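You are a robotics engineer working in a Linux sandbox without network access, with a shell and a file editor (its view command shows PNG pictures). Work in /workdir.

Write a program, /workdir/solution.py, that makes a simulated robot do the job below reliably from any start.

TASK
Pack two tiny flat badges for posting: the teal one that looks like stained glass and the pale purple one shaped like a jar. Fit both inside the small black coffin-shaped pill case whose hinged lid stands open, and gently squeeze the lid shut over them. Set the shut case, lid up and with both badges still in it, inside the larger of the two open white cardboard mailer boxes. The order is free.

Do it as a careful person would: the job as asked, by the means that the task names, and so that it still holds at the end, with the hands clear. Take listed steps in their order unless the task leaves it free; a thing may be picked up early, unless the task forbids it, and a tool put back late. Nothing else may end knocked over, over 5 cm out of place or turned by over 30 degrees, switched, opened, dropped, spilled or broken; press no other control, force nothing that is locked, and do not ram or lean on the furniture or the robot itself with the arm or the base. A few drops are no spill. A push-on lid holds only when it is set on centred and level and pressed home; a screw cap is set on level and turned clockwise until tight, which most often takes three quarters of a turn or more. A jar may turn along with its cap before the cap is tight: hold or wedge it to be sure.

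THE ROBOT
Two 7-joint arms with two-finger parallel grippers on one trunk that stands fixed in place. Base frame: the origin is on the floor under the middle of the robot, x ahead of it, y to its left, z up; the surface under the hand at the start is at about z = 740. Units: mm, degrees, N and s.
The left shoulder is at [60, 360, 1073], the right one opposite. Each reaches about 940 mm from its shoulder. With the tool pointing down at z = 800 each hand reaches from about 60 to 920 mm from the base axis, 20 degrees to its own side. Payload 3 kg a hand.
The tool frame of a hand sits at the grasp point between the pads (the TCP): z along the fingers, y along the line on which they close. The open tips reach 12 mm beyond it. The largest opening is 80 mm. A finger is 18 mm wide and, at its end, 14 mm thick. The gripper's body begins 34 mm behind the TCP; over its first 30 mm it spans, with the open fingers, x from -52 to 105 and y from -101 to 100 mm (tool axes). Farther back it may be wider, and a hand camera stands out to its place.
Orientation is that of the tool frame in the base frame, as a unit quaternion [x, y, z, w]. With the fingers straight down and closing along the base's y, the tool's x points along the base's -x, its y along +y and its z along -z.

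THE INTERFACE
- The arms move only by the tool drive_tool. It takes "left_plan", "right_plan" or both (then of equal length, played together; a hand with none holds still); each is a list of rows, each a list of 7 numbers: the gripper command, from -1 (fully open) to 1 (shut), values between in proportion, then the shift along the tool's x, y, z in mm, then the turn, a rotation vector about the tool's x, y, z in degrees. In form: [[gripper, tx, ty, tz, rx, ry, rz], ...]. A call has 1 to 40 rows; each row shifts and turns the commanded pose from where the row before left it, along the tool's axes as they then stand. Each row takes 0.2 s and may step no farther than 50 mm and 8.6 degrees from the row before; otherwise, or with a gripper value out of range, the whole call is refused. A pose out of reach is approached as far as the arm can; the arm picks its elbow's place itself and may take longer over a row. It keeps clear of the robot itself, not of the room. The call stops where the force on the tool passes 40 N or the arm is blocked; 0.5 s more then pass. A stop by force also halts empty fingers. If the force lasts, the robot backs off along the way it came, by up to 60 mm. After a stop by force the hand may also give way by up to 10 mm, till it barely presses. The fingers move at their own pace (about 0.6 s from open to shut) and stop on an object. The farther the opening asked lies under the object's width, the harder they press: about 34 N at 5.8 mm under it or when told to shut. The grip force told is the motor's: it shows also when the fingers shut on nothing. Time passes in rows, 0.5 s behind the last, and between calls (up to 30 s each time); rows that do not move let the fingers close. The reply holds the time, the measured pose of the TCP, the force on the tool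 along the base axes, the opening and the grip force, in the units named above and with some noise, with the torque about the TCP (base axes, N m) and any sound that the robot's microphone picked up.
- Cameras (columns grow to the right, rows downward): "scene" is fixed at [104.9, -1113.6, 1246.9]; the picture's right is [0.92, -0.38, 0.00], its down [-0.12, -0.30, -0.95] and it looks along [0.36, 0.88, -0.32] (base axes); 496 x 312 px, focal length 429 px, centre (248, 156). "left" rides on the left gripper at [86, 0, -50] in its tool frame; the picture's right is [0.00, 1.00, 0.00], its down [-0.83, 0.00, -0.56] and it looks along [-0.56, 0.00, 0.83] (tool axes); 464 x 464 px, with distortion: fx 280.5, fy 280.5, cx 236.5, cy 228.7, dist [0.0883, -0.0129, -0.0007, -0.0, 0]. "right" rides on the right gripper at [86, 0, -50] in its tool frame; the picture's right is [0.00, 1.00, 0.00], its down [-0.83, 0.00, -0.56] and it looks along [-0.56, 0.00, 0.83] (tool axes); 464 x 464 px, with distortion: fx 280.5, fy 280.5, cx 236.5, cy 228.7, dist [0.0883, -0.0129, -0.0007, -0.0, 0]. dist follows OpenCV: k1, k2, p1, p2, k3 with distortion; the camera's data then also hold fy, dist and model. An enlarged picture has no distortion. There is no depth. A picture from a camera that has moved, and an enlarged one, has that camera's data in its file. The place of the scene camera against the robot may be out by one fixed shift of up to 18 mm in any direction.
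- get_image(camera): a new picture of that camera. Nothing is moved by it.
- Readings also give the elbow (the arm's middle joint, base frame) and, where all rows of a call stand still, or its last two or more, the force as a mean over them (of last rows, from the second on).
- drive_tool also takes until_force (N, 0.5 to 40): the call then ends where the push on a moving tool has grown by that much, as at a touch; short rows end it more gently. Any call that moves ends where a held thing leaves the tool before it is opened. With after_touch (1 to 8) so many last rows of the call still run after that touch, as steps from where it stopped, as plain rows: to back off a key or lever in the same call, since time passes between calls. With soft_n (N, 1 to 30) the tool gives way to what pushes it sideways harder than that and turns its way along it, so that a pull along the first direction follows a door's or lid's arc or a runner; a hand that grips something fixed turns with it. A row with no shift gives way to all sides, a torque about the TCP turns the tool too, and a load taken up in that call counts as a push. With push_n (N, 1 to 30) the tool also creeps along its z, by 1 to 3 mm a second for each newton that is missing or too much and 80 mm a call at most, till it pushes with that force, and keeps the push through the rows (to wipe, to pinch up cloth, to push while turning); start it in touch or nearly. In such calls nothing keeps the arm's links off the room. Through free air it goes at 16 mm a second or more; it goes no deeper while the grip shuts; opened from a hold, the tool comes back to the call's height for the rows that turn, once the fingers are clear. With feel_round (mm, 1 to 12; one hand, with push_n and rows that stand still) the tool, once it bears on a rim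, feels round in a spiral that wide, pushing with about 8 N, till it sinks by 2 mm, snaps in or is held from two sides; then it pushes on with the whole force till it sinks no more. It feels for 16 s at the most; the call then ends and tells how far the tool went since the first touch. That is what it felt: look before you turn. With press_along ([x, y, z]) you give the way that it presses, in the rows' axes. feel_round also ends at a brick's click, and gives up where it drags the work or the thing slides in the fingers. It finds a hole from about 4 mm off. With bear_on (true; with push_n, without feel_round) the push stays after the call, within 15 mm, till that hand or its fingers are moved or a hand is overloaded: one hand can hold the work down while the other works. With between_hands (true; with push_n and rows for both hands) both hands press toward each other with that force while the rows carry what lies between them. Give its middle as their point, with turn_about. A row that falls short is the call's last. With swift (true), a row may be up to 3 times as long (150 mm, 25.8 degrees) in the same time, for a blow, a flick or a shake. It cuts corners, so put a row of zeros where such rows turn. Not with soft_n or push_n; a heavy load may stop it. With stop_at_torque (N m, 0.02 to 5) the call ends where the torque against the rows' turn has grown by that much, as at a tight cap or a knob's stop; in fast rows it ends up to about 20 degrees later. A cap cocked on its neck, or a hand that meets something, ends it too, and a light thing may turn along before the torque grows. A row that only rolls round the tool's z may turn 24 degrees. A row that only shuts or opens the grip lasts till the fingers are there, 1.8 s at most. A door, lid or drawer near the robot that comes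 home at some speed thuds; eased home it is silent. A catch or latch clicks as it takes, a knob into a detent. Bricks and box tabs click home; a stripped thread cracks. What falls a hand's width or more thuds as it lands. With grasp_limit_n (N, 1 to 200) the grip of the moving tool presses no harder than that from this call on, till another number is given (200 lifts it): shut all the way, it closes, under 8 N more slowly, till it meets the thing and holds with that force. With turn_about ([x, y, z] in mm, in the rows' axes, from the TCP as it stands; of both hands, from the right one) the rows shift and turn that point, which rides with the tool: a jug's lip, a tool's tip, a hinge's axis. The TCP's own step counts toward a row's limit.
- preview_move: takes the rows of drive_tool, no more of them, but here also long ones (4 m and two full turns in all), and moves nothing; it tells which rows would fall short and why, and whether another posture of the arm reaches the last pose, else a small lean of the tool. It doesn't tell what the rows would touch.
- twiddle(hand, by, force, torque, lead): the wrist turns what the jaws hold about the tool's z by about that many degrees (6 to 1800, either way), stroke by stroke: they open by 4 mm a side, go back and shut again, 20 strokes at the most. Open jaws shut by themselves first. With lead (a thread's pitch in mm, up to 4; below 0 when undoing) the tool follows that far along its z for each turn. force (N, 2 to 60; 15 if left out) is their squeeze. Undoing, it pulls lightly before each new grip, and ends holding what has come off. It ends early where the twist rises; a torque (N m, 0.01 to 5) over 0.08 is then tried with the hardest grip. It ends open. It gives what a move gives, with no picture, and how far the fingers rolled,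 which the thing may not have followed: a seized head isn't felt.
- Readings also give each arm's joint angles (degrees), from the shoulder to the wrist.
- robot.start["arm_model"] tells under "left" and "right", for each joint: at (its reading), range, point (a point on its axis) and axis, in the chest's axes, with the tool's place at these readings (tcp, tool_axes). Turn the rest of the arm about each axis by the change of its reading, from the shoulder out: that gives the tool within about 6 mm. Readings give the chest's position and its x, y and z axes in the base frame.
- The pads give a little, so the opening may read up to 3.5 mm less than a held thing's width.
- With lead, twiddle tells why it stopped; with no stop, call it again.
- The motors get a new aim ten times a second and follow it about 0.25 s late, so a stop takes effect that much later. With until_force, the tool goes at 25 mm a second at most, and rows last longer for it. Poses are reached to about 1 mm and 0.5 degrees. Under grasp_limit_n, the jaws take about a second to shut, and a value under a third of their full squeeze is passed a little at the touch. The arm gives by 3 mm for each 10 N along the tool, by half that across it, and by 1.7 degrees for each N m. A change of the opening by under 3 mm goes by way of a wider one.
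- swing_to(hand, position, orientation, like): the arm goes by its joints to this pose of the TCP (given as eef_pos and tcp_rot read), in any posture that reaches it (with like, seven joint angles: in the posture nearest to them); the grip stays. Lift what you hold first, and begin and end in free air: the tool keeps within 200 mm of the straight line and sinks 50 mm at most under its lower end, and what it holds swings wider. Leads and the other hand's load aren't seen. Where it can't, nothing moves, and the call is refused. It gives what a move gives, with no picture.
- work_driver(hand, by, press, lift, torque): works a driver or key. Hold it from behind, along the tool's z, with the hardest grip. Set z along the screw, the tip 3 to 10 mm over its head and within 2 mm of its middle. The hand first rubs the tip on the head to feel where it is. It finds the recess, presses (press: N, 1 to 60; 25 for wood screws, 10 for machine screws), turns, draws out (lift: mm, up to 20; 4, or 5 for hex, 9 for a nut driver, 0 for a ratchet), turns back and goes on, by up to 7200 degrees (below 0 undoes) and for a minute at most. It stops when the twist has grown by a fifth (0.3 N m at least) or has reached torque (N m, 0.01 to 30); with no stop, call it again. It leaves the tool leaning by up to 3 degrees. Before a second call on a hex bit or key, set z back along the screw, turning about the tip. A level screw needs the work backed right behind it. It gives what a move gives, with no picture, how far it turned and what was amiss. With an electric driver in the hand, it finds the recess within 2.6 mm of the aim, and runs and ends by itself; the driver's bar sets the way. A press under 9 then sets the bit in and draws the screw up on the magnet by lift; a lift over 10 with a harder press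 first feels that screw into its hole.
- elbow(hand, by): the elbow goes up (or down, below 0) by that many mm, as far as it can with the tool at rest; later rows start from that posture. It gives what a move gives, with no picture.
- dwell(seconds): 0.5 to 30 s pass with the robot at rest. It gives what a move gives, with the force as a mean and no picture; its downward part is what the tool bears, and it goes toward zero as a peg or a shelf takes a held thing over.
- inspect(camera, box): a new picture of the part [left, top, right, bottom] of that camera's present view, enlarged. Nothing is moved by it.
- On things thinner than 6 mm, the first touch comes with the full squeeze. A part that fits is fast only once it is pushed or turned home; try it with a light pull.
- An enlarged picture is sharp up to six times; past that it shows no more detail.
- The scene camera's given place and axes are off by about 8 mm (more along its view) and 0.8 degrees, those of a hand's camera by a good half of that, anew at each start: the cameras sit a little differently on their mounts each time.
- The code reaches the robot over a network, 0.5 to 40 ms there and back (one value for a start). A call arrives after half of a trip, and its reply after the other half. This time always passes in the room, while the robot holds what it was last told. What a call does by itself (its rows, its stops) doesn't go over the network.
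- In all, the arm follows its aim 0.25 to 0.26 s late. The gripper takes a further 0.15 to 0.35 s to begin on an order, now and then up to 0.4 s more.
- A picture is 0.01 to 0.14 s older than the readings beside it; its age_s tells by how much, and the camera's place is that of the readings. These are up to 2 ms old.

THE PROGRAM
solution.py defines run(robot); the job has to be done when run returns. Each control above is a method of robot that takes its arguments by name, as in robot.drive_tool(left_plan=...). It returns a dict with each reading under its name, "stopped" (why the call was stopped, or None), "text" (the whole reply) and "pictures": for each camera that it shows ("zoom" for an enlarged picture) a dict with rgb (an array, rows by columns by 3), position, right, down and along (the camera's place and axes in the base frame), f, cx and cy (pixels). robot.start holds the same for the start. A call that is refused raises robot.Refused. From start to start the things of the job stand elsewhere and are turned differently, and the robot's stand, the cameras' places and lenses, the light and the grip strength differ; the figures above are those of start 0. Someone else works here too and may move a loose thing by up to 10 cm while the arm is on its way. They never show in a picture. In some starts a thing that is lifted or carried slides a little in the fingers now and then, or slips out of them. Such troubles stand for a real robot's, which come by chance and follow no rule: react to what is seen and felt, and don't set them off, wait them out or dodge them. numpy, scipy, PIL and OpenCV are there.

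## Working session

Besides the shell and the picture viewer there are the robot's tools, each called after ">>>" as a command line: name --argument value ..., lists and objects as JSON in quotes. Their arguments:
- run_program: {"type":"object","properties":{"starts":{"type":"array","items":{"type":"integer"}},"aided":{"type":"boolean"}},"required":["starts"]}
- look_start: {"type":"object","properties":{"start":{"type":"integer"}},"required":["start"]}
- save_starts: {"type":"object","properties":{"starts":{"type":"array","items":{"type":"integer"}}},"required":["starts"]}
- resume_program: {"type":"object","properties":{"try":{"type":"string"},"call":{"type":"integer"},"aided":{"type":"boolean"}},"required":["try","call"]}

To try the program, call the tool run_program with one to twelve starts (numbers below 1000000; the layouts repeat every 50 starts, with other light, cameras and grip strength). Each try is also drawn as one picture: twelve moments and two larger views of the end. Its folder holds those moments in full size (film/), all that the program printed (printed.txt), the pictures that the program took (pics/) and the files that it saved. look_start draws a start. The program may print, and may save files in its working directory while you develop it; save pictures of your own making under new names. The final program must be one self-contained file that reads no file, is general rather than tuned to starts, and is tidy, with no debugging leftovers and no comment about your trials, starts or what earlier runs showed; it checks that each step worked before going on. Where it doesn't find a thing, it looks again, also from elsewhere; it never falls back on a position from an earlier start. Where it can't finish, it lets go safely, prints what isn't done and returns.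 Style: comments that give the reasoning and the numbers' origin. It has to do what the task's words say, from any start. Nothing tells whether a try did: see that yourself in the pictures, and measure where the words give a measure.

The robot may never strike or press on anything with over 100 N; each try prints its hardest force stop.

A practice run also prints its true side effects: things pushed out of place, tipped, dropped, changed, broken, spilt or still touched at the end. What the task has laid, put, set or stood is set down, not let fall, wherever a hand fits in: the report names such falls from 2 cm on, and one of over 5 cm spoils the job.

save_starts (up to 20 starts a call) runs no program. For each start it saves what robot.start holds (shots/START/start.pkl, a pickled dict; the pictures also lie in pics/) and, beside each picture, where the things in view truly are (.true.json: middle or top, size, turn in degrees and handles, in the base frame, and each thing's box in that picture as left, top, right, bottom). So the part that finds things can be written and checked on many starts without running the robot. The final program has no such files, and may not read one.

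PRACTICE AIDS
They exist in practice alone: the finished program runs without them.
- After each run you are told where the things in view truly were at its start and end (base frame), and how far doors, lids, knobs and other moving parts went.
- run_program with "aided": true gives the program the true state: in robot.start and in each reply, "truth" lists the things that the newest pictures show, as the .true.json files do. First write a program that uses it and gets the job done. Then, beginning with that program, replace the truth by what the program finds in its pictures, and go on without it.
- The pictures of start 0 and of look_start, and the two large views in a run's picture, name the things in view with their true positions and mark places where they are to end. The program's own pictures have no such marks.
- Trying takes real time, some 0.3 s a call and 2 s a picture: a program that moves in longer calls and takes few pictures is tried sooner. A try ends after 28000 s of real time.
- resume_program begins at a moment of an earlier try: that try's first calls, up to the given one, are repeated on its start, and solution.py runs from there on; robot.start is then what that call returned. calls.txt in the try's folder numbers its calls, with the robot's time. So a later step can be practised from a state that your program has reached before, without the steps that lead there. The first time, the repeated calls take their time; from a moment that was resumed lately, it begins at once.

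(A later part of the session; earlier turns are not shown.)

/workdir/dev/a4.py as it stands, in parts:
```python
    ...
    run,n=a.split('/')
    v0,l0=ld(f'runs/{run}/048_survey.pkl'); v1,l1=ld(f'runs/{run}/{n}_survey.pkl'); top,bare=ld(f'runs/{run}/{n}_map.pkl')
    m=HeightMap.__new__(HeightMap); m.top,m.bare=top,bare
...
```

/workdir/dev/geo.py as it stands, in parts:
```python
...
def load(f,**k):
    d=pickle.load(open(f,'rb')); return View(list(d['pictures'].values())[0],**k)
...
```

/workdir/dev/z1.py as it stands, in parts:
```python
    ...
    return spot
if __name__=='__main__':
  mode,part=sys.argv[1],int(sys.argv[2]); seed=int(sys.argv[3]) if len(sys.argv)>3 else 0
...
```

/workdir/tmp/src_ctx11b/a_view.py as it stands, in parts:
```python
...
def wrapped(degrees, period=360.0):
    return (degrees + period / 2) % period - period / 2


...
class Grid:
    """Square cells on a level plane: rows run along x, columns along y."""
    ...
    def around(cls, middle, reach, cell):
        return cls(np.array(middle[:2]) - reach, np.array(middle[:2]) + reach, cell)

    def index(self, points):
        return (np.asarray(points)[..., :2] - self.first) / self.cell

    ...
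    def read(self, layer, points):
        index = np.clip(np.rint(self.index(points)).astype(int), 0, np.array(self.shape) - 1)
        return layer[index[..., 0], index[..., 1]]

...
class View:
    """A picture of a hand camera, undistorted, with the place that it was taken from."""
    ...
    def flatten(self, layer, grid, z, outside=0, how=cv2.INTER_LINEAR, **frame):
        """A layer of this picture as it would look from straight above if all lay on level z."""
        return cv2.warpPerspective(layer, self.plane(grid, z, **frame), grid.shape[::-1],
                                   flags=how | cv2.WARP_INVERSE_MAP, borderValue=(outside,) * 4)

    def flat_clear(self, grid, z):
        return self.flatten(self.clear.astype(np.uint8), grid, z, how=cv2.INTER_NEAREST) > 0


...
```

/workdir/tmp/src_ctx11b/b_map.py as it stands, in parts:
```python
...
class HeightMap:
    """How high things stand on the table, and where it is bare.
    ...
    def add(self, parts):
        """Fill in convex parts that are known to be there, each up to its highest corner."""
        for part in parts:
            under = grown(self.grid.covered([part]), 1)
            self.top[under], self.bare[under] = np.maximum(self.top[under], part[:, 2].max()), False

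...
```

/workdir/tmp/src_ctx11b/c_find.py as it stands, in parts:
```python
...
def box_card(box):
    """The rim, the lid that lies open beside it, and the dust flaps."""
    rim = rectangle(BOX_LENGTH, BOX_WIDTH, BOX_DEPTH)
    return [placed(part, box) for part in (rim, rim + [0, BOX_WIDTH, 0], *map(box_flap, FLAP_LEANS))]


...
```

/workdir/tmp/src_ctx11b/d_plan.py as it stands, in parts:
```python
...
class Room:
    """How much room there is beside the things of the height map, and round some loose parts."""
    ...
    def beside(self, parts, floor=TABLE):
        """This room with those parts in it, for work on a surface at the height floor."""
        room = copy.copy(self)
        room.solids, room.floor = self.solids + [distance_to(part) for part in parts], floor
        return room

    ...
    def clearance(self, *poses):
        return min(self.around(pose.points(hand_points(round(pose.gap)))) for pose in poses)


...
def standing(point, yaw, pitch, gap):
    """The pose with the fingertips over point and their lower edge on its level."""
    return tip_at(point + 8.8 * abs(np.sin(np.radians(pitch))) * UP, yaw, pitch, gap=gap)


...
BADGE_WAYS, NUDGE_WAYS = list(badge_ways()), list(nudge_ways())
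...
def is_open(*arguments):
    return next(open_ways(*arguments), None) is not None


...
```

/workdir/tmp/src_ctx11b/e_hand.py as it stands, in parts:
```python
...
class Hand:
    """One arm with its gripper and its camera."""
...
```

```bash
cd /workdir && cat src/b_map.py; cat src/d_plan.py
```

```text
# ---------------------------------------------------------------- the height map


def table_coloured(view):
    """Pixels that may show the bare table: its grey, in light or shade, or glare."""
    rgb = blurred(view.rgb, 1.0) + 4
    grey = rgb.mean(axis=2)
    neutral = (np.abs(np.log(rgb / grey[..., None])).max(axis=2) < 0.11) | (rgb.min(axis=2) > 235)
    return neutral & (grey > 0.25 * np.percentile(grey[view.clear], 90))


class HeightMap:
    """How high things stand on the table, and where it is bare.

    Where the pictures, laid on a level, agree in their fine detail, a surface lies on that level.
    Space in front of such a surface, or in front of table-coloured pixels, is free. All else is
    taken as solid, so plain dark things come out too large rather than too small.
    The parts named as loose are looked through: they are going to be moved.
    """

    grid = Grid((240, -600), (960, 420), 2.0)  # all of the table that the arms reach
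    levels = np.arange(TABLE - 2, TABLE + 160, 3.0)

    def __init__(self, views, loose):
        grid, levels = self.grid, self.levels
        agreement = self.agreement(views, loose)
        depths, votes, seen = [], 0, 0
        for view in views:
            through = view.silhouette(loose)
            coloured = table_coloured(view) | through
            best = np.where(through, 1, 0.15).astype(np.float32)
            depth = np.where(coloured, TABLE, 2000).astype(np.float32)
            for z, layer in zip(levels, agreement):
                score = cv2.warpPerspective(layer, view.plane(grid, z), view.size)
                depth[score > best] = z
                best = np.maximum(best, score)
            depths.append(np.where(view.clear, depth, np.float32(3000)))
            clear = view.flat_clear(grid, TABLE)
            votes = votes + clear * view.flatten(coloured.astype(np.float32), grid, TABLE + 1)
            seen = seen + clear
        bare = cv2.medianBlur((votes > np.maximum(0.4 * seen, 1.5)).astype(np.uint8), 5) > 0
        # Nothing stands between the robot and the table's front edge, where the bare table sets in.
        share = bare.sum(axis=1) / np.maximum((seen > 1).sum(axis=1), 100)
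        front = np.argmax(np.convolve(np.r_[np.zeros(10), share], [1] * 10 + [-1] * 10, "valid")) + 3

        self.top = np.full(grid.shape, TABLE, np.float32)
        self.edges = np.zeros_like(agreement)
        below = np.ones(grid.shape, bool)
        for k, z in enumerate(levels[1:], 1):
            free, watched = np.zeros((2, *grid.shape), np.uint8)
            for view, depth in zip(views, depths):
                behind = view.flatten(depth, grid, z, 3000, cv2.INTER_NEAREST)
                free += behind < z - 3.1
                watched += behind < 3000
            solid = free < np.maximum(1, 0.3 * watched)
            solid[:front] = False
            self.edges[k] = np.maximum(agreement[k], 0) * solid
            # What neither shows detail nor rests on something is a blind spot in mid-air.
            below = solid & (grown(below, 1) | (agreement[k] > 0.15))
            self.top[below] = z
        self.top = cv2.medianBlur(self.top, 5)  # specks under 6 mm across are grain
        # So are thin low streaks within 36 mm of the parts looked through: the rims of their shadows.
        thick = ndimage.binary_opening(~bare | (self.top > TABLE + 5), disc(3))
        streaks = grown(grid.covered(loose), 18) & ~thick & (self.top < TABLE + 15)
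        self.top[streaks], bare[streaks] = TABLE, True
        # Plain white card looks like the table, but is ringed by its own high edge.
        ring = grown(self.top > TABLE + 30, 5)
        ringed = grown(ndimage.binary_fill_holes(ring) & ~ring, 6)
        self.top[ringed] = np.maximum(self.top, cv2.dilate(self.top, disc(30)).clip(0, TABLE + 75))[ringed]
        self.bare = bare & (self.top < TABLE + 5)
        self.bare[:front] = False

    def add(self, parts):
        """Fill in convex parts that are known to be there, each up to its highest corner."""
        for part in parts:
            under = grown(self.grid.covered([part]), 1)
            self.top[under], self.bare[under] = np.maximum(self.top[under], part[:, 2].max()), False

    def agreement(self, views, loose):
        """For each level and cell, the mean correlation of all pairs of pictures, less what
        so few pictures would reach by chance."""
        details = []
        for view in views:
            log = np.log(blurred(view.rgb, 0.7) + 25)
            grey = log.mean(axis=2)
            detail = np.dstack([grey, (log[..., 0] - log[..., 2]) / 2, log[..., 1] - grey])
            usable = ~grown(~view.clear | view.silhouette(loose), 6)
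            details.append(np.dstack([detail - blurred(detail, 3.0), usable]).astype(np.float32))
        layers = []
        for z in self.levels:
            total = np.zeros((*self.grid.shape, 3), np.float32)
            own, count = np.zeros((2, *self.grid.shape), np.float32)
            for view, detail in zip(views, details):
                flat = view.flatten(detail, self.grid, z)
                usable, flat = flat[..., 3] > 0.99, flat[..., :3]
                power = np.einsum("ijk,ijk->ij", flat, flat)
                gain = usable / np.sqrt(blurred(power, 1.8) + 0.03 ** 2)  # 0.03 is above the grain
                total += flat * gain[..., None]
                own += power * gain ** 2
                count += usable
            mean = (np.einsum("ijk,ijk->ij", total, total) - own) / np.maximum(count * (count - 1), 1)
            layers.append(blurred(mean, 1.8) * (count >= 3) - 0.7 / np.maximum(count, 1))
        return np.array(layers, np.float32)


# ---------------------------------------------------------------- poses and room

# From the arm's model: the last joint's axis lies 207 mm behind the TCP, the wrist 88 mm beside
# it, and the wrist stays between 205 and 719 mm from the shoulder. By swinging its elbow aside
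# the arm can make do with 35 mm less, though not from every posture.
WRIST_BEHIND, WRIST_BESIDE, ARM_FOLDED, ARM_LENGTH, ELBOW_PLAY = 207.0, 88.0, 205.0, 719.0, 35.0
HOVER = 77.0  # this far above a grip, the camera's axis meets the thing
LOW_HOVER = 30.0  # the fingertips are still clear of the case's rim


@dataclass(frozen=True)
class Pose:
    """A pose of a hand: its TCP, the angles of pointing_down, and the fingers' opening."""

    tcp: np.ndarray
    yaw: float = 0.0
    pitch: float = 0.0
    roll: float = 0.0
    gap: float = 80.0

    @classmethod
    def of(cls, tcp, axes, gap):
        yaw, pitch, roll = Rotation.from_matrix(axes @ np.diag([-1, 1, -1])).as_euler("ZYX", degrees=True)
        return cls(np.array(tcp, float), yaw, pitch, -roll, gap)

    @cached_property
    def axes(self):
        return pointing_down(self.yaw, self.pitch, self.roll)

    def points(self, tool_points):
        return tool_points @ self.axes.T + self.tcp

    def at(self, spot):
        """This pose, which is given in a thing's own frame, when the thing stands at spot."""
        if len(spot) > 5:
            return Pose.of(placed(self.tcp, spot), axes_at(spot) @ self.axes, self.gap)
        return replace(self, tcp=placed(self.tcp, spot), yaw=self.yaw + spot[3])

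    def raised(self, by):
        return replace(self, tcp=self.tcp + by * UP)

    def at_height(self, z):
        return self.raised(z - self.tcp[2])

    def upright(self):
        """The pose with the fingers straight down and the wrist where it is."""
        return Pose(self.tcp - WRIST_BEHIND * self.axes[:, 2] * [1, 1, 0], self.yaw, gap=self.gap)

    def mixed(self, other, share):
        """The pose that share of the way to other, with other's opening."""
        return Pose(*[(1 - share) * getattr(self, key) + share * getattr(other, key)
                      for key in ("tcp", "yaw", "pitch", "roll")], other.gap)

    def steps(self, goal, length):
        """Poses on the straight way to goal, at most length and 8 degrees (a row's limit) apart."""
        swing = sum(abs(getattr(goal, key) - getattr(self, key)) for key in ("yaw", "pitch", "roll"))
        count = max(1, int(np.ceil(max(np.linalg.norm(goal.tcp - self.tcp) / length, swing / 8))))
        return [self.mixed(goal, (k + 1) / count) for k in range(count)]


def way_through(poses):
    return [pose for a, b in zip(poses, poses[1:]) for pose in a.steps(b, 15)]


def camera_at(place, yaw, pitch):
    return Pose(place - pointing_down(yaw, pitch) @ CAMERA_AT, yaw, pitch)


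def filled(ranges):
    """Points all through a block, 8 mm apart across and 18 along the fingers."""
    return block(*[np.linspace(a, b, int(np.ceil(abs(b - a) / pitch)) + 1)
                   for (a, b), pitch in zip(ranges, (8, 8, 18))])


@lru_cache(maxsize=None)
def hand_points(gap):
    return np.vstack([filled(ranges) for ranges in hand_blocks(gap)])


def distance_to(part):
    """A function that tells how far points are from a convex part; it errs on the near side."""
    faces = np.unique(ConvexHull(part).equations.round(4), axis=0)
    return lambda points: (points @ faces[:, :3].T + faces[:, 3]).max(axis=1)


class Room:
    """How much room there is beside the things of the height map, and round some loose parts."""

    def __init__(self, heights):
        self.grid, self.levels, self.solids, self.floor = heights.grid, heights.levels, [], TABLE
        # The map is good to 3 mm in height.
        self.free = np.array([self.inside(heights.top <= z - 3) for z in self.levels]
                             + [np.full(self.grid.shape, 100)], np.uint8)
        past_edge = np.maximum.accumulate(heights.bare.any(axis=1))[:, None]
        self.table, self.low = self.inside(heights.bare), self.inside(past_edge & (heights.top < TABLE + 30))
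        self.free[0] = self.table

    def inside(self, mask):
        return np.minimum(cv2.distanceTransform(mask.astype(np.uint8), cv2.DIST_L2, 5) * self.grid.cell, 100)

    def beside(self, parts, floor=TABLE):
        """This room with those parts in it, for work on a surface at the height floor."""
        room = copy.copy(self)
        room.solids, room.floor = self.solids + [distance_to(part) for part in parts], floor
        return room

    def around(self, points):
        # The map cannot tell what is under 7 mm high from print or shadow. Only what comes
        # right down to the table has to keep off all of that.
        level = np.searchsorted(self.levels, np.maximum(points[:, 2], self.floor + 11)) - 1
        level[points[:, 2] > self.levels[-1] + 6] = -1
        level[points[:, 2] < TABLE + 2.8] = 0
        rows, columns = np.clip(np.rint(self.grid.index(points)).astype(int), 0,
                                np.array(self.grid.shape) - 1).T
        room = float(self.free[level, rows, columns].min())
        return min([room] + [solid(points).min() for solid in self.solids if room > 0])

    def clearance(self, *poses):
        return min(self.around(pose.points(hand_points(round(pose.gap)))) for pose in poses)


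# ---------------------------------------------------------------- ways to do each step


@dataclass(frozen=True)
class Way:
    """The poses that a step takes, in the frame of the thing handled, and points on the lines
    of sight that it needs. The drawback counts against the way's room, in mm."""

    drawback: float
    poses: tuple
    sight: np.ndarray = None

    def at(self, spot):
        return [pose.at(spot) for pose in self.poses]


def tip_at(point, yaw, pitch=0.0, roll=0.0, gap=80.0, across=0.0):
    """The pose with the fingertips at point: their middle, or the spot so far across from it."""
    return Pose(point - pointing_down(yaw, pitch, roll) @ [0, across, TIP], yaw, pitch, roll, gap)


def standing(point, yaw, pitch, gap):
    """The pose with the fingertips over point and their lower edge on its level."""
    return tip_at(point + 8.8 * abs(np.sin(np.radians(pitch))) * UP, yaw, pitch, gap=gap)


def badge_ways():
    """Square across its width a badge holds; gripped askew, it can shoot out of the fingers.
    A slight lean lifts the camera or the motor over a tall neighbour."""
    rim = np.array([13 * heading(angle) + 5 * UP for angle in range(0, 360, 45)])
    for yaw, askew, pitch, gap in itertools.product((0, 180), (0, -15, 15), (0, -5, 5), (38, 29)):
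        pose = standing(np.zeros(3), yaw + askew, pitch, gap)
        sight = np.linspace(rim, pose.raised(LOW_HOVER).points(CAMERA_AT), 16).reshape(-1, 3)
        yield Way(abs(askew) / 5 + abs(pitch) / 2 + (38 - gap) / 3, (pose,), sight)


def nudge_ways():
    """The shut fingers on top of a badge. Held flat, they may overlap it by a third only;
    leaning far, to get under an overhang, they must have their lower edge on it."""
    stands = [*itertools.product((0, -4, 4), (0, -6, 6, -11, 11)), *itertools.product((-15, -28), (8, 2))]
    for yaw, (pitch, off) in itertools.product(range(0, 360, 15), stands):
        yield Way(abs(pitch) / 2 + abs(off), (standing(off * heading(yaw) + 2.5 * UP, yaw, pitch, 0),))


def squeezing(side, gap, out=0.0):
    """The hand astride the open case and rolled by 25 degrees: the low finger backs the front
    wall 8 mm above the table, the high one folds the lid over and ends on top of it."""
    return tip_at(np.array([20.0, 15.0, 8.0]) + out * heading(5), 5 - 90 * side, 0, 25 * side, gap,
                  side * gap / 2)


def hook_ways():
    """One finger of the open hand in the widest part of the tray, where it fits at any yaw.
    The gripper's body then reaches only 54 mm beyond it."""
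    tray, lid = map(distance_to, case_parts((0, 0, 0, 0, LID_OPEN)))
    for yaw, side, roll, pitch in itertools.product(range(0, 360, 15), (1, -1), (0, 12), (0, -15)):
        pose = tip_at(np.array([-1.0, 10.0, 9.0]), yaw, pitch, side * roll, 80, side * (40 + PAD / 2))
        other_finger = pose.points(filled(finger_ends(80)[0 if side > 0 else 1]))
        if lid(pose.points(hand_points(80))).min() > 4 and tray(other_finger).min() > 10:
            yield Way(roll / 4 - pitch / 4, (pose,))


BADGE_WAYS, NUDGE_WAYS = list(badge_ways()), list(nudge_ways())
# The fingers close along the case, where they have room to let go; from the front the camera sees in.
LAY_WAYS = [Way(drawback, (tip_at(np.array([-0.2, 6.0, CASE_FLOOR]), yaw, gap=26),))
            for drawback, yaw in ((0, 178), (4, -2))]
# Coming down 4.5 mm out, the fingertips pass the front rim and the lid's edge with 3.5 to spare.
SQUEEZE_WAYS = [Way(0, (squeezing(side, 80, 4.5), squeezing(side, 56), squeezing(side, 32)))
                for side in (1, -1)]
# One pad lies flat on the front wall of the leg, the other meets the back shoulder right opposite.
LIFT_WAYS = [Way(0, (tip_at(np.array([-2.1, 5.1, 10.0]), yaw, gap=58),)) for yaw in (81, -99)]
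# Inside the tray the fingers would jam at an opening of 52. At 44 they have 4 mm of play at each
# narrow end, and steer it. Their tips stay 9.5 mm up, clear of two badges.
CAGE_WAYS = [Way(drawback, (tip_at(np.array([-0.7, 3.0, 9.5]), yaw, gap=6),
                            tip_at(np.array([0.6, 1.0, 9.5]), yaw, gap=44)))
             for drawback, yaw in ((0, 180), (2, 0))]
HOOK_WAYS = list(hook_ways())
# The shut fingers on the middle of the shut lid: the pads hold it better than the table does.
PRESS_WAYS = [Way(0, (tip_at(np.array([-1.0, 4.0, CASE_TOP]), yaw, gap=0),)) for yaw in range(0, 360, 15)]


def open_ways(ways, spot, hands, room, margin=5.0):
    """Each (score, hand, way) that can be done with that margin when the thing is at spot."""
    for way in ways:
        poses = way.at(spot)
        able = [hand for hand in hands if hand.reaches(*poses, spare=5 + margin)]
        if not able or (clearance := room.clearance(*poses)) < margin:
            continue
        if way.sight is None or room.around(placed(way.sight, spot)) >= min(margin, 6):
            # The first 6 mm of room count threefold, and more than 16 make a way no better.
            score = min(clearance, 16) + 2 * min(clearance, 6) - way.drawback
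            yield from ((score, hand, way) for hand in able)


def is_open(*arguments):
    return next(open_ways(*arguments), None) is not None


def spots_round(spot, reach, turns, room, spare):
    """Spots on the table with spare mm of it bare all round, the nearest first; a degree of turn
    counts as half a mm."""
    steps = np.arange(-reach, reach + 1, 8.0)
    moves = block(steps, steps, turns)
    moves = moves[room.grid.read(room.table, spot[:2] + moves[:, :2]) > spare]
    for dx, dy, dyaw in moves[np.argsort(np.hypot(*moves.T[:2]) + np.abs(moves[:, 2]) / 2)]:
        yield np.r_[spot[0] + dx, spot[1] + dy, TABLE, spot[3] + dyaw, spot[4:]]


def along(outline, pace):
    """Points all along a closed outline."""
    ends = zip(outline, np.roll(outline, -1, axis=0))
    return np.vstack([np.linspace(a, b, int(np.linalg.norm(b - a) / pace) + 2) for a, b in ends])


CASE_FOOT = along(prism(CASE_OUTLINE, 0, 0)[:6], 6.0)


def stow_ways(box, load, slid, hand):
    """Each (score, pose in the box's frame) that sets the held case into the box.

    The gripper's body is longer than the box, so it comes to rest across the rim, with the case
    1 cm over the floor. Camera and motor then have to fit between the two flaps.
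    """
    ends = [distance_to(plate) for plate in box_ends()]
    points = np.vstack([hand_points(46), load.shape + [slid, 0, 0]])
    for yaw, pitch, shift in itertools.product((0, 180), (0, 3, 6, 9), range(-32, 33, 2)):
        pose = Pose(np.array([shift, 0.0, 0.0]), yaw, pitch, gap=46)
        pose = pose.raised(BOX_DEPTH - pose.points(block((-21, 21), [0], [-34]))[:, 2].min())
        spare = min(hand.spare_reach(pose.at(box).raised(up)) for up in (0, 150))
        if spare > 2 and (room := min(end(pose.points(points)).min() for end in ends)) > 0:
            yield room + min(spare, 12) / 3 - pitch / 5, pose


def play(pose, direction):
    """How far the fingertips that stand in the tray at pose go in a direction before they meet its
    wall; both are given in the case's frame."""
    walls = ConvexHull(CASE_CAVITY).equations
    tips = pose.points(np.vstack([block(xs, ys, [TIP]) for xs, ys, _ in finger_ends(pose.gap)]))
    gaps = -(tips[tips[:, 2] < CASE_RIM, :2] @ walls[:, :2].T + walls[:, 2])
    closing = np.maximum(walls[:, :2] @ direction[:2], 1e-6)
    return min((gaps[(gaps > 0).all(axis=1)] / closing).ravel(), default=0.0)


def plan_drag(case, options, room, turns, will_do):
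    """How to slide the case over bare table to the nearest spot that will do, by one of the options
    (hand, way): that option, the spots on the way and how far the hand leads them; or None."""
    lid = along(case_parts((0, 0, 0, 0, case[4]))[1][:6], 12.0)
    # Where it stands the map may show less room than the 4 mm asked for on the way.
    foot_room = min(room.around(placed(CASE_FOOT, case)), 4)
    lid_room = min(room.around(placed(lid, case)), 4)
    for goal in spots_round(case, 176, turns, room, 26) if options else ():
        futile = np.linalg.norm((goal - case)[:4] * [1, 1, 0, 0.5]) < 15  # lost in the case's own turning
        if futile or room.around(placed(CASE_FOOT, goal)) < 8 or not will_do(goal):
            continue
        course = bearing(goal - case)
        for via in ((case + goal) / 2, np.r_[goal[:3], case[3:]]):
            track = np.vstack([np.linspace(case, via, 12), np.linspace(via, goal, 12)])
            if all(room.around(placed(CASE_FOOT, spot)) >= foot_room
                   and room.around(placed(lid, spot)) >= lid_room for spot in track):
                for hand, way in options:
                    lead = np.r_[heading(course), 0, 0] * play(way.poses[-1], heading(course - goal[3]))
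                    poses = [way.poses[-1].at(spot) for spot in (case + lead / 2, *track + lead)]
                    if hand.reaches(*poses) and room.clearance(*poses) >= 4:
                        return hand, way, (via, goal), lead
    return None


def plan_nudge(badge, options, room, packers):
    """The stroke, by one of the options (hand, way), that leaves a badge easiest to take, and best
    by one of the packers: that option and the goal, or None. A badge lags behind the fingertips
    by a tenth of the way, so that it would be left behind by strokes much over 30 mm."""
    hands = {hand for hand, _ in options} | set(packers)

    def worth(goal):
        grips = open_ways(BADGE_WAYS, goal, hands, room, 6)
        scores = [score + 10 * (hand in packers) for score, hand, _ in grips]
        # Where one stroke is not enough, it should gain room and turn the badge square to the hand.
        askew = min(abs(wrapped(way.at(badge)[0].yaw - goal[3], 180)) for _, way in options)
        return (max(scores, default=0) + room.around(goal[None, :3]) / 5 - askew / 10
                - abs(goal[3] - badge[3]) / 30)

    least = min(room.around(badge[None, :3]), 10)
    goals = spots_round(badge, 24, (0, -12, 12, -25, 25, -40, 40, -60, 60), room, 14) if options else ()
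    for goal in sorted(goals, key=worth, reverse=True):
        track = np.linspace(badge, goal, 8)
        for hand, way in options if room.around(track[:, :3]) >= least and np.any(goal != badge) else ():
            poses = [way.at(spot)[0] for spot in track]
            if hand.reaches(*poses) and all(room.clearance(pose) >= 2 for pose in poses[::-1]):
                return hand, way, goal
    return None


def detour(room, start, end):
    """Poses some 60 mm apart on a way from start to end that keeps a load over low ground, where it
    does no harm and can be picked up again if it slips. A mm over tall things counts as 30, and as
    less and less out to 100 mm from them, which is as far as the hand sticks out."""
    mesh = room.grid.point(np.argwhere(np.ones(room.grid.shape)[::15, ::15]) * 15)
    mesh = mesh[mesh[:, 0] < max(start.tcp[0], end.tcp[0])]  # beyond both ends the reach may not do
    places = np.vstack([start.tcp[:2], end.tcp[:2], mesh])
    lengths = np.linalg.norm(places[:, None] - places, axis=2)
    weights = np.interp(room.grid.read(room.low, (places[:, None] + places) / 2), (0, 40, 100), (30, 6, 1))
    weights = (2 * weights + weights.diagonal() + weights.diagonal()[:, None]) / 4  # its middle and ends
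    costs = (lengths * weights + 3) * (lengths < 70)  # 3 mm for each stop favour the longer stages
    _, onward = dijkstra(costs, indices=1, return_predecessors=True)
    path = [0]
    while onward[path[-1]] > 1:
        path.append(onward[path[-1]])
    height = min(start.tcp[2], end.tcp[2])
    return [start, *[replace(start.mixed(end, k / len(path)), tcp=np.r_[places[node], height])
                     for k, node in enumerate(path[1:], 1)], end]
```

```bash
cd /workdir && cat > dev/mp.py <<'EOF'
import sys, pickle, numpy as np, cv2
sys.path.insert(0,'/workdir')
exec(''.join(open(f'/workdir/src/{n}.py').read() for n in ('a_view','b_map','c_find','d_plan','e_hand','f_job')))
def load_views(f):
    d=pickle.load(open(f,'rb')); vs=[]
    for s in d[0]:
        v=View.__new__(View); v.__dict__.update(s); v.grey=v.rgb.astype(np.float32).mean(axis=2); vs.append(v)
    return vs,d[1]
if __name__=='__main__':
    tiles=[]
    for run,n,b in (('040_start390',156,(513,-88)),('040_start398',160,(523,21))):
        top,bare=pickle.load(open(f'runs/{run}/{n}_map.pkl','rb'))
        g=HeightMap.grid
        i,j=np.rint(g.index(np.array(b,float))).astype(int)
        print(run); np.set_printoptions(linewidth=220); print((top[i-24:i+25:3,j-24:j+25:3]-740).astype(int))
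        sl=(slice(i-80,i+80),slice(j-80,j+80))
        im=cv2.applyColorMap(np.uint8(np.clip((top[sl]-740)*2.5,0,255)),cv2.COLORMAP_JET)
        vs,loose=load_views(f'runs/{run}/{n}_survey.pkl')
        st=np.array([np.where(v.flat_clear(g,759)[...,None],v.flatten(v.rgb,g,759).astype(float),np.nan)[sl] for v in vs])
        med=np.uint8(np.nan_to_num(np.nanmedian(st,axis=0)))[...,::-1]
        t=cv2.resize(np.hstack([med,im]),None,fx=3,fy=3,interpolation=cv2.INTER_NEAREST)
        cv2.circle(t,(480+240,240),18,(255,255,255),1)
        tiles.append(t)
    cv2.imwrite('tmp/mp.png',np.vstack(tiles))
EOF
python3 dev/mp.py 2>&1 | grep -v Warn
```

```text
040_start390
[[ 1  1  1  1  1  1  1  1  1  4  4  1  1  1  1  1  1]
 [ 1  1  1  1  1  1  1  1  1  4  4  4  1  1  1  1  1]
 [ 1  1  1 13 16 16 16 16 16 16 16 13  1  1  1  1  1]
 [16 16 16 16 16 16 16 16 16 16 16 16  1  1  1  1  1]
 [16 16 16 16 16 16 16 16 16 19 16 16  1  1  4  1  1]
 [10 13 13 16 16 22 22 22 22 22 22 19 10  1  4  1  1]
 [22 22 22 22 22 22 22 22 22 22 22 22 16  4  1  1  1]
 [22 22 22 22 22 22 22 22 22 22 22 22 16 16  1  1  1]
 [22 22 22 22 22 22 22 25 22 25 22 22 16 16  1  1  1]
 [22 22 22 22 22 22 22 25 22 25 22 22 16 16  1  1  1]
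 [22 22 22 22 22 22 22 22 22 22 22 22 16 16  1  1  1]
 [22 22 22 22 22 22 22 22 22 22 22 22 16 16  1  1  1]
 [22 22 22 22 22 22 22 22 22 22 22 22 16 16  1  1  1]
 [22 22 22 22 22 22 22 22 22 22 22 22 22 16  1  1  1]
 [22 22 22 22 22 22 22 22 22 22 22 22 22  7  1  1  4]
 [22 22 22 22 22 22 22 22 22 22 22 22 22 22  7  7  4]
 [22 22 22 22 22 22 22 22 22 22 22 22 22 22 10  1  1]]
040_start398
[[ 1  1  1  1  1 13 13 16 16  1  1  1  1  1  1  1  1]
 [13 13 16 16 16 16 16 16 16 16 13  1  1  1  1  1  1]
 [13 16 16 16 16 16 16 16 16 16 16  1  1  1  1  1  1]
 [19 19 19 22 22 22 22 22 22 19 13  4  1  1  1  1  1]
 [22 22 22 22 22 22 22 22 22 19 16 13  4  1  1  1  1]
 [22 22 22 22 22 22 22 22 22 19 16 13 13  1  1  1  1]
 [19 19 19 19 19 19 22 22 22 19 19 13 13  1  1  1  1]
 [19 19 19 19 19 19 22 22 22 22 22 13 13  1  1  1  1]
 [19 19 19 19 19 19 22 22 22 22 22 13 13  1  1  1  1]
 [19 19 19 19 19 19 22 22 22 22 22 13 13  1  1  1  1]
 [19 19 19 19 19 19 19 22 22 22 19 13 13  1  1  1  1]
 [19 19 19 19 19 19 19 19 19 19 19 13 10  1  1  1  1]
 [19 19 19 19 19 19 19 19 19 19 19 16  7  4  1  1  1]
 [22 19 22 19 19 19 19 19 19 19 19 19  7  4  4  4  1]
 [22 19 22 19 19 19 19 19 19 19 19 19  7  4  4  4  1]
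 [22 19 22 19 19 22 19 19 19 19 19 19  7  7  4  4  1]
 [22 22 22 22 22 22 19 19 19 19 19 19 19  7  4  4  1]]
```

View /workdir/tmp/mp.png

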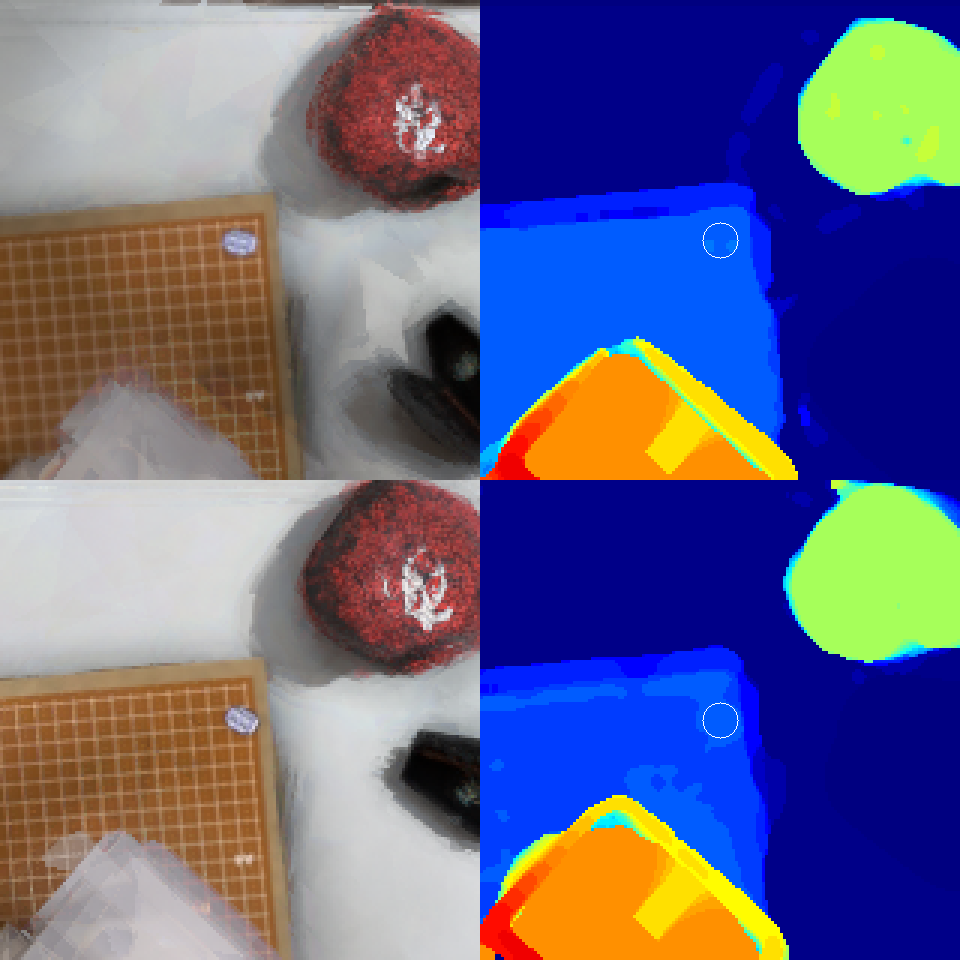

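```bash
cd /workdir && sed -n 76,104p src/a_view.py && sed -n 290,374p src/a_view.py && cat dev/sab.py && cat mks.sh
```

```text
TIP = 12.3  # the fingertips lie this far beyond the TCP
PAD = 14.6  # thickness of a finger's end
CAMERA_AT = np.array([86.0, 0.0, -50.0])


def finger_blocks(gap):
    """Each finger as three blocks (x, y and z ranges), for it widens from its end upward."""
    return [
        ((-wide, wide), (side * gap / 2, side * (gap / 2 + thick)), zs)
        for side in (-1, 1)
        for wide, thick, zs in ((8.8, PAD, (-5, TIP)), (11, 20, (-13, -5)), (11, 26, (-34, -13)))
    ]


def finger_ends(gap):
    return finger_blocks(gap)[::3]


def hand_blocks(gap):
    body = ((-21, 21), (-101, 101), (-103, -34))
    motor = ((-52, -21), (-16, 16), (-80, -44))
    stalk = ((21, 73), (-13, 13), (-100, -65))
    camera = [((73, 100), (-13, 13), (-82, -47)), ((100, 110), (-13, 13), (-82, -60))]
    return finger_blocks(gap) + [body, motor, stalk] + camera


# ---------------------------------------------------------------- pictures


    return mount


def outline_of(view, parts, common):
    """Points all along the outline of convex parts in a picture: of what they cover together,
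    or of what they have in common. Gives the mix of the parts' corners that makes each point,
    and the outward direction there."""
    corners = view.project(np.vstack(parts))
    starts = np.cumsum([0] + [len(part) for part in parts])
    hulls = [start + cv2.convexHull(corners[start:end].astype(np.float32), returnPoints=False).ravel()
             for start, end in zip(starts, starts[1:])]
    sides = []
    for hull in hulls:
        step = corners[np.roll(hull, -1)] - corners[hull]
        length = np.maximum(np.linalg.norm(step, axis=1), 1e-9)
        sides.append((length, step[:, ::-1] * [1, -1] / length[:, None]))
    spacing = max(1.5, sum(length.sum() for length, _ in sides) / 260)
    slit = 3 / view.mm_per_pixel(parts[0].mean(axis=0))  # narrower gaps between parts don't show
    mixes, normals = [], []
    for own, (hull, (length, outward)) in enumerate(zip(hulls, sides)):
        along = np.arange(spacing / 2, length.sum(), spacing)
        side = np.searchsorted(np.cumsum(length), along)
        share = 1 - (np.cumsum(length)[side] - along) / length[side]
        mix = np.zeros((len(side), len(corners)))
        mix[np.arange(len(side)), hull[side]] = 1 - share
        mix[np.arange(len(side)), np.roll(hull, -1)[side]] += share
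        keep = np.ones(len(side), bool)
        for other, out in itertools.product(set(range(len(parts))) - {own}, (0, 0 if common else slit)):
            probes = mix @ corners + out * outward[side]
            beyond = ((probes[:, None] - corners[hulls[other]]) * sides[other][1]).sum(axis=2)
            keep &= (beyond.max(axis=1) < 0) == common
        mixes.append(mix[keep])
        normals.append(outward[side][keep])
    return np.vstack(mixes), np.vstack(normals)


def fit_outline(parts_at, start, trust, views, shade, step, reaches, common=False):
    """Move a model until its outline lies on the pictures' edges.

    parts_at(values) gives the model's convex parts; trust tells how far each value may be off
    at the start. shade(view) is a layer that falls by at least step from inside the outline to
    outside it. reaches (mm) are how far to look for that edge, round by round. Gives the values
    and the share of the outline that has such an edge within 0.8 mm (or 1.2 pixels) of it.
    """
    start, trust = np.array(start, float), np.array(trust, float)
    change, values, support = np.zeros(len(start)), start, 0.0
    layers = [blurred(shade(view), max(0.6, view.lens[0, 0] / 900)) for view in views]
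    for reach in reaches:
        parts = parts_at(values)
        corners = np.vstack(parts)
        edges, count = [], 0
        for view, layer in zip(views, layers):
            mix, normal = outline_of(view, parts, common)
            shown = view.shows(mix @ corners)
            if shown.sum() < 10:
                continue
            mix, normal = mix[shown], normal[shown]
            scale = view.mm_per_pixel(corners.mean(axis=0))
            pace = max(0.5, 0.2 / scale)  # pixels between samples; a fall is taken over 6 of them
            half = int(np.ceil(max(reach / scale, 2.0) / pace))
            offsets = pace * np.arange(-half - 3, half + 4)
            pixels = view.project(mix @ corners)
            lines = (pixels[:, None] + offsets[:, None] * normal[:, None]).astype(np.float32)
            profile = cv2.remap(layer, lines, None, cv2.INTER_LINEAR, borderMode=cv2.BORDER_REPLICATE)
            fall = profile[:, :-6] - profile[:, 6:]
            peak = np.clip(fall.argmax(axis=1), 1, 2 * half - 1)
            before, at, after = (fall[np.arange(len(peak)), peak + k] for k in (-1, 0, 1))
            fine = np.clip((after - before) / np.maximum(4 * at - 2 * (before + after), 1e-6), -1, 1)
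            target = pixels + (pace * (peak - half + fine))[:, None] * normal
            good = at > step
            edges.append((view, mix[good], normal[good], target[good], scale / max(0.8, 1.2 * scale)))
            count += len(good)
        if not count:
            return values, 0.0

        def misses(trial):
            points = np.vstack(parts_at(trial))
            return np.concatenate([((view.project(mix @ points) - target) * normal).sum(axis=1) * unit
                                   for view, mix, normal, target, unit in edges])

        change = least_squares(lambda c: np.r_[misses(start + c * trust), 0.3 * c], change,
                               loss="cauchy", f_scale=max(0.4, reach / 4), max_nfev=12).x
        values = start + change * trust
        support = (np.abs(misses(values)) < 1).sum() / count
    return values, support


# ======== development: drop things on purpose to test the recovery (not part of the program)
def _sab(n):
    f=getattr(Job,n)
    def g(j,hand):
        for s in SAB:
            if s[0]==hand.load.name:
                SAB.remove(s); _log('#### drop',s)
                p=Pose(np.array([j.box[0]+s[1],j.box[1]+s[2],s[3]]),hand.easy_yaw(j.box[:3])+s[4])
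                j.go(hand,p)
                if s[5]: hand.drive(replace(p,pitch=s[5]))
                load,hand.load=hand.load,None; w=hand.pose.tcp
                hand.set_gap(70); hand.drive(hand.aim.raised(40)); hand.drive(p.raised(40))
                raise Dropped(load,w)
        return f(j,hand)
    setattr(Job,n,g)
_sab('lay_badge'); _sab('stow_case')
cd /workdir; cat src/*.py dev/trace.py dev/sab.py > solution.py; echo "SAB=$1" >> solution.py; python -c "import solution"
```

```bash
cd /workdir && cat > dev/feas.py <<'EOF'
exec(open('/workdir/dev/mp.py').read().split("if __name__")[0])
class R: start=pickle.load(open(sorted(__import__('glob').glob('/workdir/shots/*/start.pkl'))[0],'rb'))
hands=[Hand(R,'right'),Hand(R,'left')]
def room_of(run,n,box):
    h=HeightMap.__new__(HeightMap); h.top,h.bare=pickle.load(open(f'/workdir/runs/{run}/{n:03d}_map.pkl','rb'))
    h.add(box_card(np.array(box))); return h,Room(h)
if __name__=='__main__':
  out=[]
  for run,n,box,b in (('040_start390',156,(750.9,-209.8,760,47.6),(513,-88)),('040_start398',160,(750.5,-110.5,760.9,47.7),(522,21))):
    h,room=room_of(run,n,box)
    r=room.beside([],760)
    print(run,[(y,round(r.clearance(standing(np.r_[b,760.],y,0,32)))) for y in range(0,360,15)])
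    xs=np.arange(box[0]-330,box[0]-130,8.); ys=np.arange(box[1]-200,box[1]+260,8.)
    img=np.zeros((3,len(xs),len(ys)))
    for i,x in enumerate(xs):
        for j,y in enumerate(ys):
            t=float(h.grid.read(h.top,np.array([x,y]))); fl=740. if t<750 else t-2
            if t>768: img[:,i,j]=-1; continue
            r=room.beside([],fl); ok=[]
            for yaw in range(0,180,15):
                sp=np.array([x,y,fl,yaw])
                ok.append(is_open([w for w in BADGE_WAYS if abs(wrapped(w.poses[0].yaw,180))<1],sp,hands,r,3.0))
            ok=np.array(ok); w=ok|np.roll(ok,1)|np.roll(ok,-1)
            img[0,i,j]=w.mean(); img[1,i,j]=(w|np.roll(w,6)).mean(); img[2,i,j]=ok.any()
    t=[cv2.resize(np.where(m[...,None]<0,90,cv2.applyColorMap(np.uint8(m.clip(0)*255),cv2.COLORMAP_VIRIDIS)).astype(np.uint8),None,fx=7,fy=7,interpolation=0) for m in img]
    edge=np.array([[h.grid.read(h.top,np.array([x,y]))>750 for y in ys] for x in xs]).astype(np.uint8)
    cs,_=cv2.findContours(cv2.resize(edge,None,fx=7,fy=7,interpolation=0),cv2.RETR_LIST,cv2.CHAIN_APPROX_NONE)
    for m in t:
        cv2.drawContours(m,cs,-1,(0,0,255),1); cv2.circle(m,(int((b[1]-ys[0])/8*7+3),int((b[0]-xs[0])/8*7+3)),8,(255,255,255),1)
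    out.append(np.hstack(t))
  cv2.imwrite('tmp/feas.png',np.vstack(out))
EOF
time python3 dev/feas.py
```

```text
040_start390 [(0, 42), (15, 25), (30, 2), (45, 0), (60, 0), (75, 0), (90, 0), (105, 5), (120, 8), (135, 0), (150, 0), (165, 4), (180, 18), (195, 25), (210, 2), (225, 0), (240, 0), (255, 0), (270, 0), (285, 5), (300, 26), (315, 41), (330, 41), (345, 41)]
040_start398 [(0, 30), (15, 9), (30, 0), (45, 0), (60, 0), (75, 0), (90, 0), (105, 4), (120, 2), (135, 0), (150, 0), (165, 5), (180, 18), (195, 9), (210, 0), (225, 0), (240, 0), (255, 0), (270, 0), (285, 4), (300, 25), (315, 37), (330, 40), (345, 39)]
real	0m48.397s
user	0m47.122s
sys	0m0.169s
```

View /workdir/tmp/feas.png

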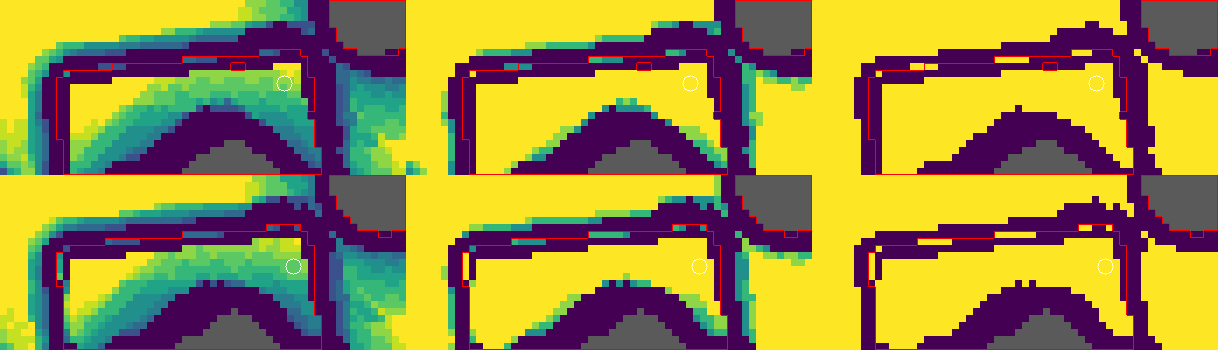

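```bash
cd /workdir && sed -n 136,222p src/a_view.py && python3 - <<'EOF'
exec(open('/workdir/dev/mp.py').read().split("if __name__")[0])
import glob
tiles=[]
for run,f,b in (('040_start390','109_sight',(513,-88,759)),('040_start398','113_sight',(523,21,759))):
    d=pickle.load(open(f'runs/{run}/{f}.pkl','rb'))
    row=[]
    for s in d[1]:
        v=View.__new__(View); v.__dict__.update(s)
        g=Grid.around(np.array(b,float),45,0.3)
        row.append(cv2.resize(v.flatten(v.rgb,g,759.)[...,::-1],(300,300)))
    tiles.append(np.hstack(row))
im=cv2.imread('runs/039_start41/pics/229_right.png')
cv2.imwrite('tmp/mp.png',np.hstack([np.vstack(tiles),cv2.resize(im,(600,600))]))
EOF
```

```text
class View:
    """A picture of a hand camera, undistorted, with the place that it was taken from."""

    def __init__(self, picture, mount, gains, tcp, axes, gap):
        self.tcp, self.axes, self.gap = tcp, axes, gap
        self.told_place = np.array(picture["position"], float)
        told_axes = np.column_stack([picture[key] for key in ("right", "down", "along")])
        self.told_axes = Rotation.from_matrix(told_axes).as_matrix()
        # The given centre counts from the picture's edge, OpenCV's from the first pixel's middle.
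        self.lens = np.array([[picture["f"], 0, picture["cx"] - 0.5],
                              [0, picture.get("fy", picture["f"]), picture["cy"] - 0.5],
                              [0, 0, 1]])
        self.size = picture["rgb"].shape[1::-1]
        maps = cv2.initUndistortRectifyMap(self.lens, np.array(picture.get("dist", [0.0] * 5)),
                                           None, self.lens, self.size, cv2.CV_32FC1)
        self.rgb = cv2.remap(picture["rgb"], *maps, cv2.INTER_CUBIC, borderMode=cv2.BORDER_REPLICATE)
        self.balance(gains)
        self.framed = cv2.remap(np.ones(self.grey.shape, np.uint8), *maps, cv2.INTER_NEAREST) > 0
        self.remount(mount)
        self.mask_fingers()

    def balance(self, gains):
        self.rgb = cv2.transform(self.rgb, np.diag(gains))
        self.grey = self.rgb.mean(axis=2, dtype=np.float32)

    def remount(self, mount):
        """mount: how the camera truly sits, as a shift and a turn in its own axes. A camera's
        pictures share it, so that a later correction of the shift holds for all of them."""
        self.mount = mount
        self.look = self.told_axes @ Rotation.from_rotvec(mount[3:], degrees=True).as_matrix()

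    @property
    def place(self):
        return self.told_place + self.told_axes @ self.mount[:3]

    def mask_fingers(self):
        self.clear = self.framed.copy()
        for ranges in finger_blocks(self.gap):
            self.hide(block(*ranges))

    def hide(self, tool_points):
        """Leave out the pixels behind a convex thing that rides with the tool."""
        self.clear &= ~self.silhouette([tool_points @ self.axes.T + self.tcp])

    def silhouette(self, parts):
        """The pixels that show convex parts, and 2 mm round them."""
        mask = np.zeros(self.clear.shape, np.uint8)
        for part in parts:
            corners = self.project((part[:, None] + block(*[(-2, 2)] * 3)).reshape(-1, 3))
            cv2.fillConvexPoly(mask, cv2.convexHull(np.rint(corners).astype(np.int32)), 1)
        return mask > 0

    def project(self, points):
        seen = (np.asarray(points, float) - self.place) @ self.look @ self.lens.T
        return seen[..., :2] / np.maximum(seen[..., 2:], 1.0)

    def rays(self, pixels):
        rays = np.column_stack([pixels, np.ones(len(pixels))]) @ np.linalg.inv(self.lens).T @ self.look.T
        return rays / np.linalg.norm(rays, axis=1, keepdims=True)

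    def shadow(self, points, z):
        """Where points seem to lie on the level z, seen from here."""
        rays = np.asarray(points, float) - self.place
        return self.place + rays * (z - self.place[2]) / rays[:, 2:]

    def shows(self, points):
        columns, rows = np.rint(self.project(np.atleast_2d(points))).astype(int).T
        inside = (columns >= 0) & (rows >= 0) & (columns < self.size[0]) & (rows < self.size[1])
        return inside & self.clear[rows * inside, columns * inside]

    def mm_per_pixel(self, point):
        return float((np.asarray(point) - self.place) @ self.look[:, 2]) / self.lens[0, 0]

    def plane(self, grid, z, axes=np.eye(3), origin=np.zeros(3)):
        """The homography from the cells of grid, on the level z of some frame, to pixels."""
        cells = np.array([[0, grid.cell, grid.first[0]], [grid.cell, 0, grid.first[1]], [0, 0, z]])
        cells = axes @ cells
        cells[:, 2] += origin - self.place
        return self.lens @ self.look.T @ cells

    def flatten(self, layer, grid, z, outside=0, how=cv2.INTER_LINEAR, **frame):
        """A layer of this picture as it would look from straight above if all lay on level z."""
        return cv2.warpPerspective(layer, self.plane(grid, z, **frame), grid.shape[::-1],
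                                   flags=how | cv2.WARP_INVERSE_MAP, borderValue=(outside,) * 4)

    def flat_clear(self, grid, z):
        return self.flatten(self.clear.astype(np.uint8), grid, z, how=cv2.INTER_NEAREST) > 0
```

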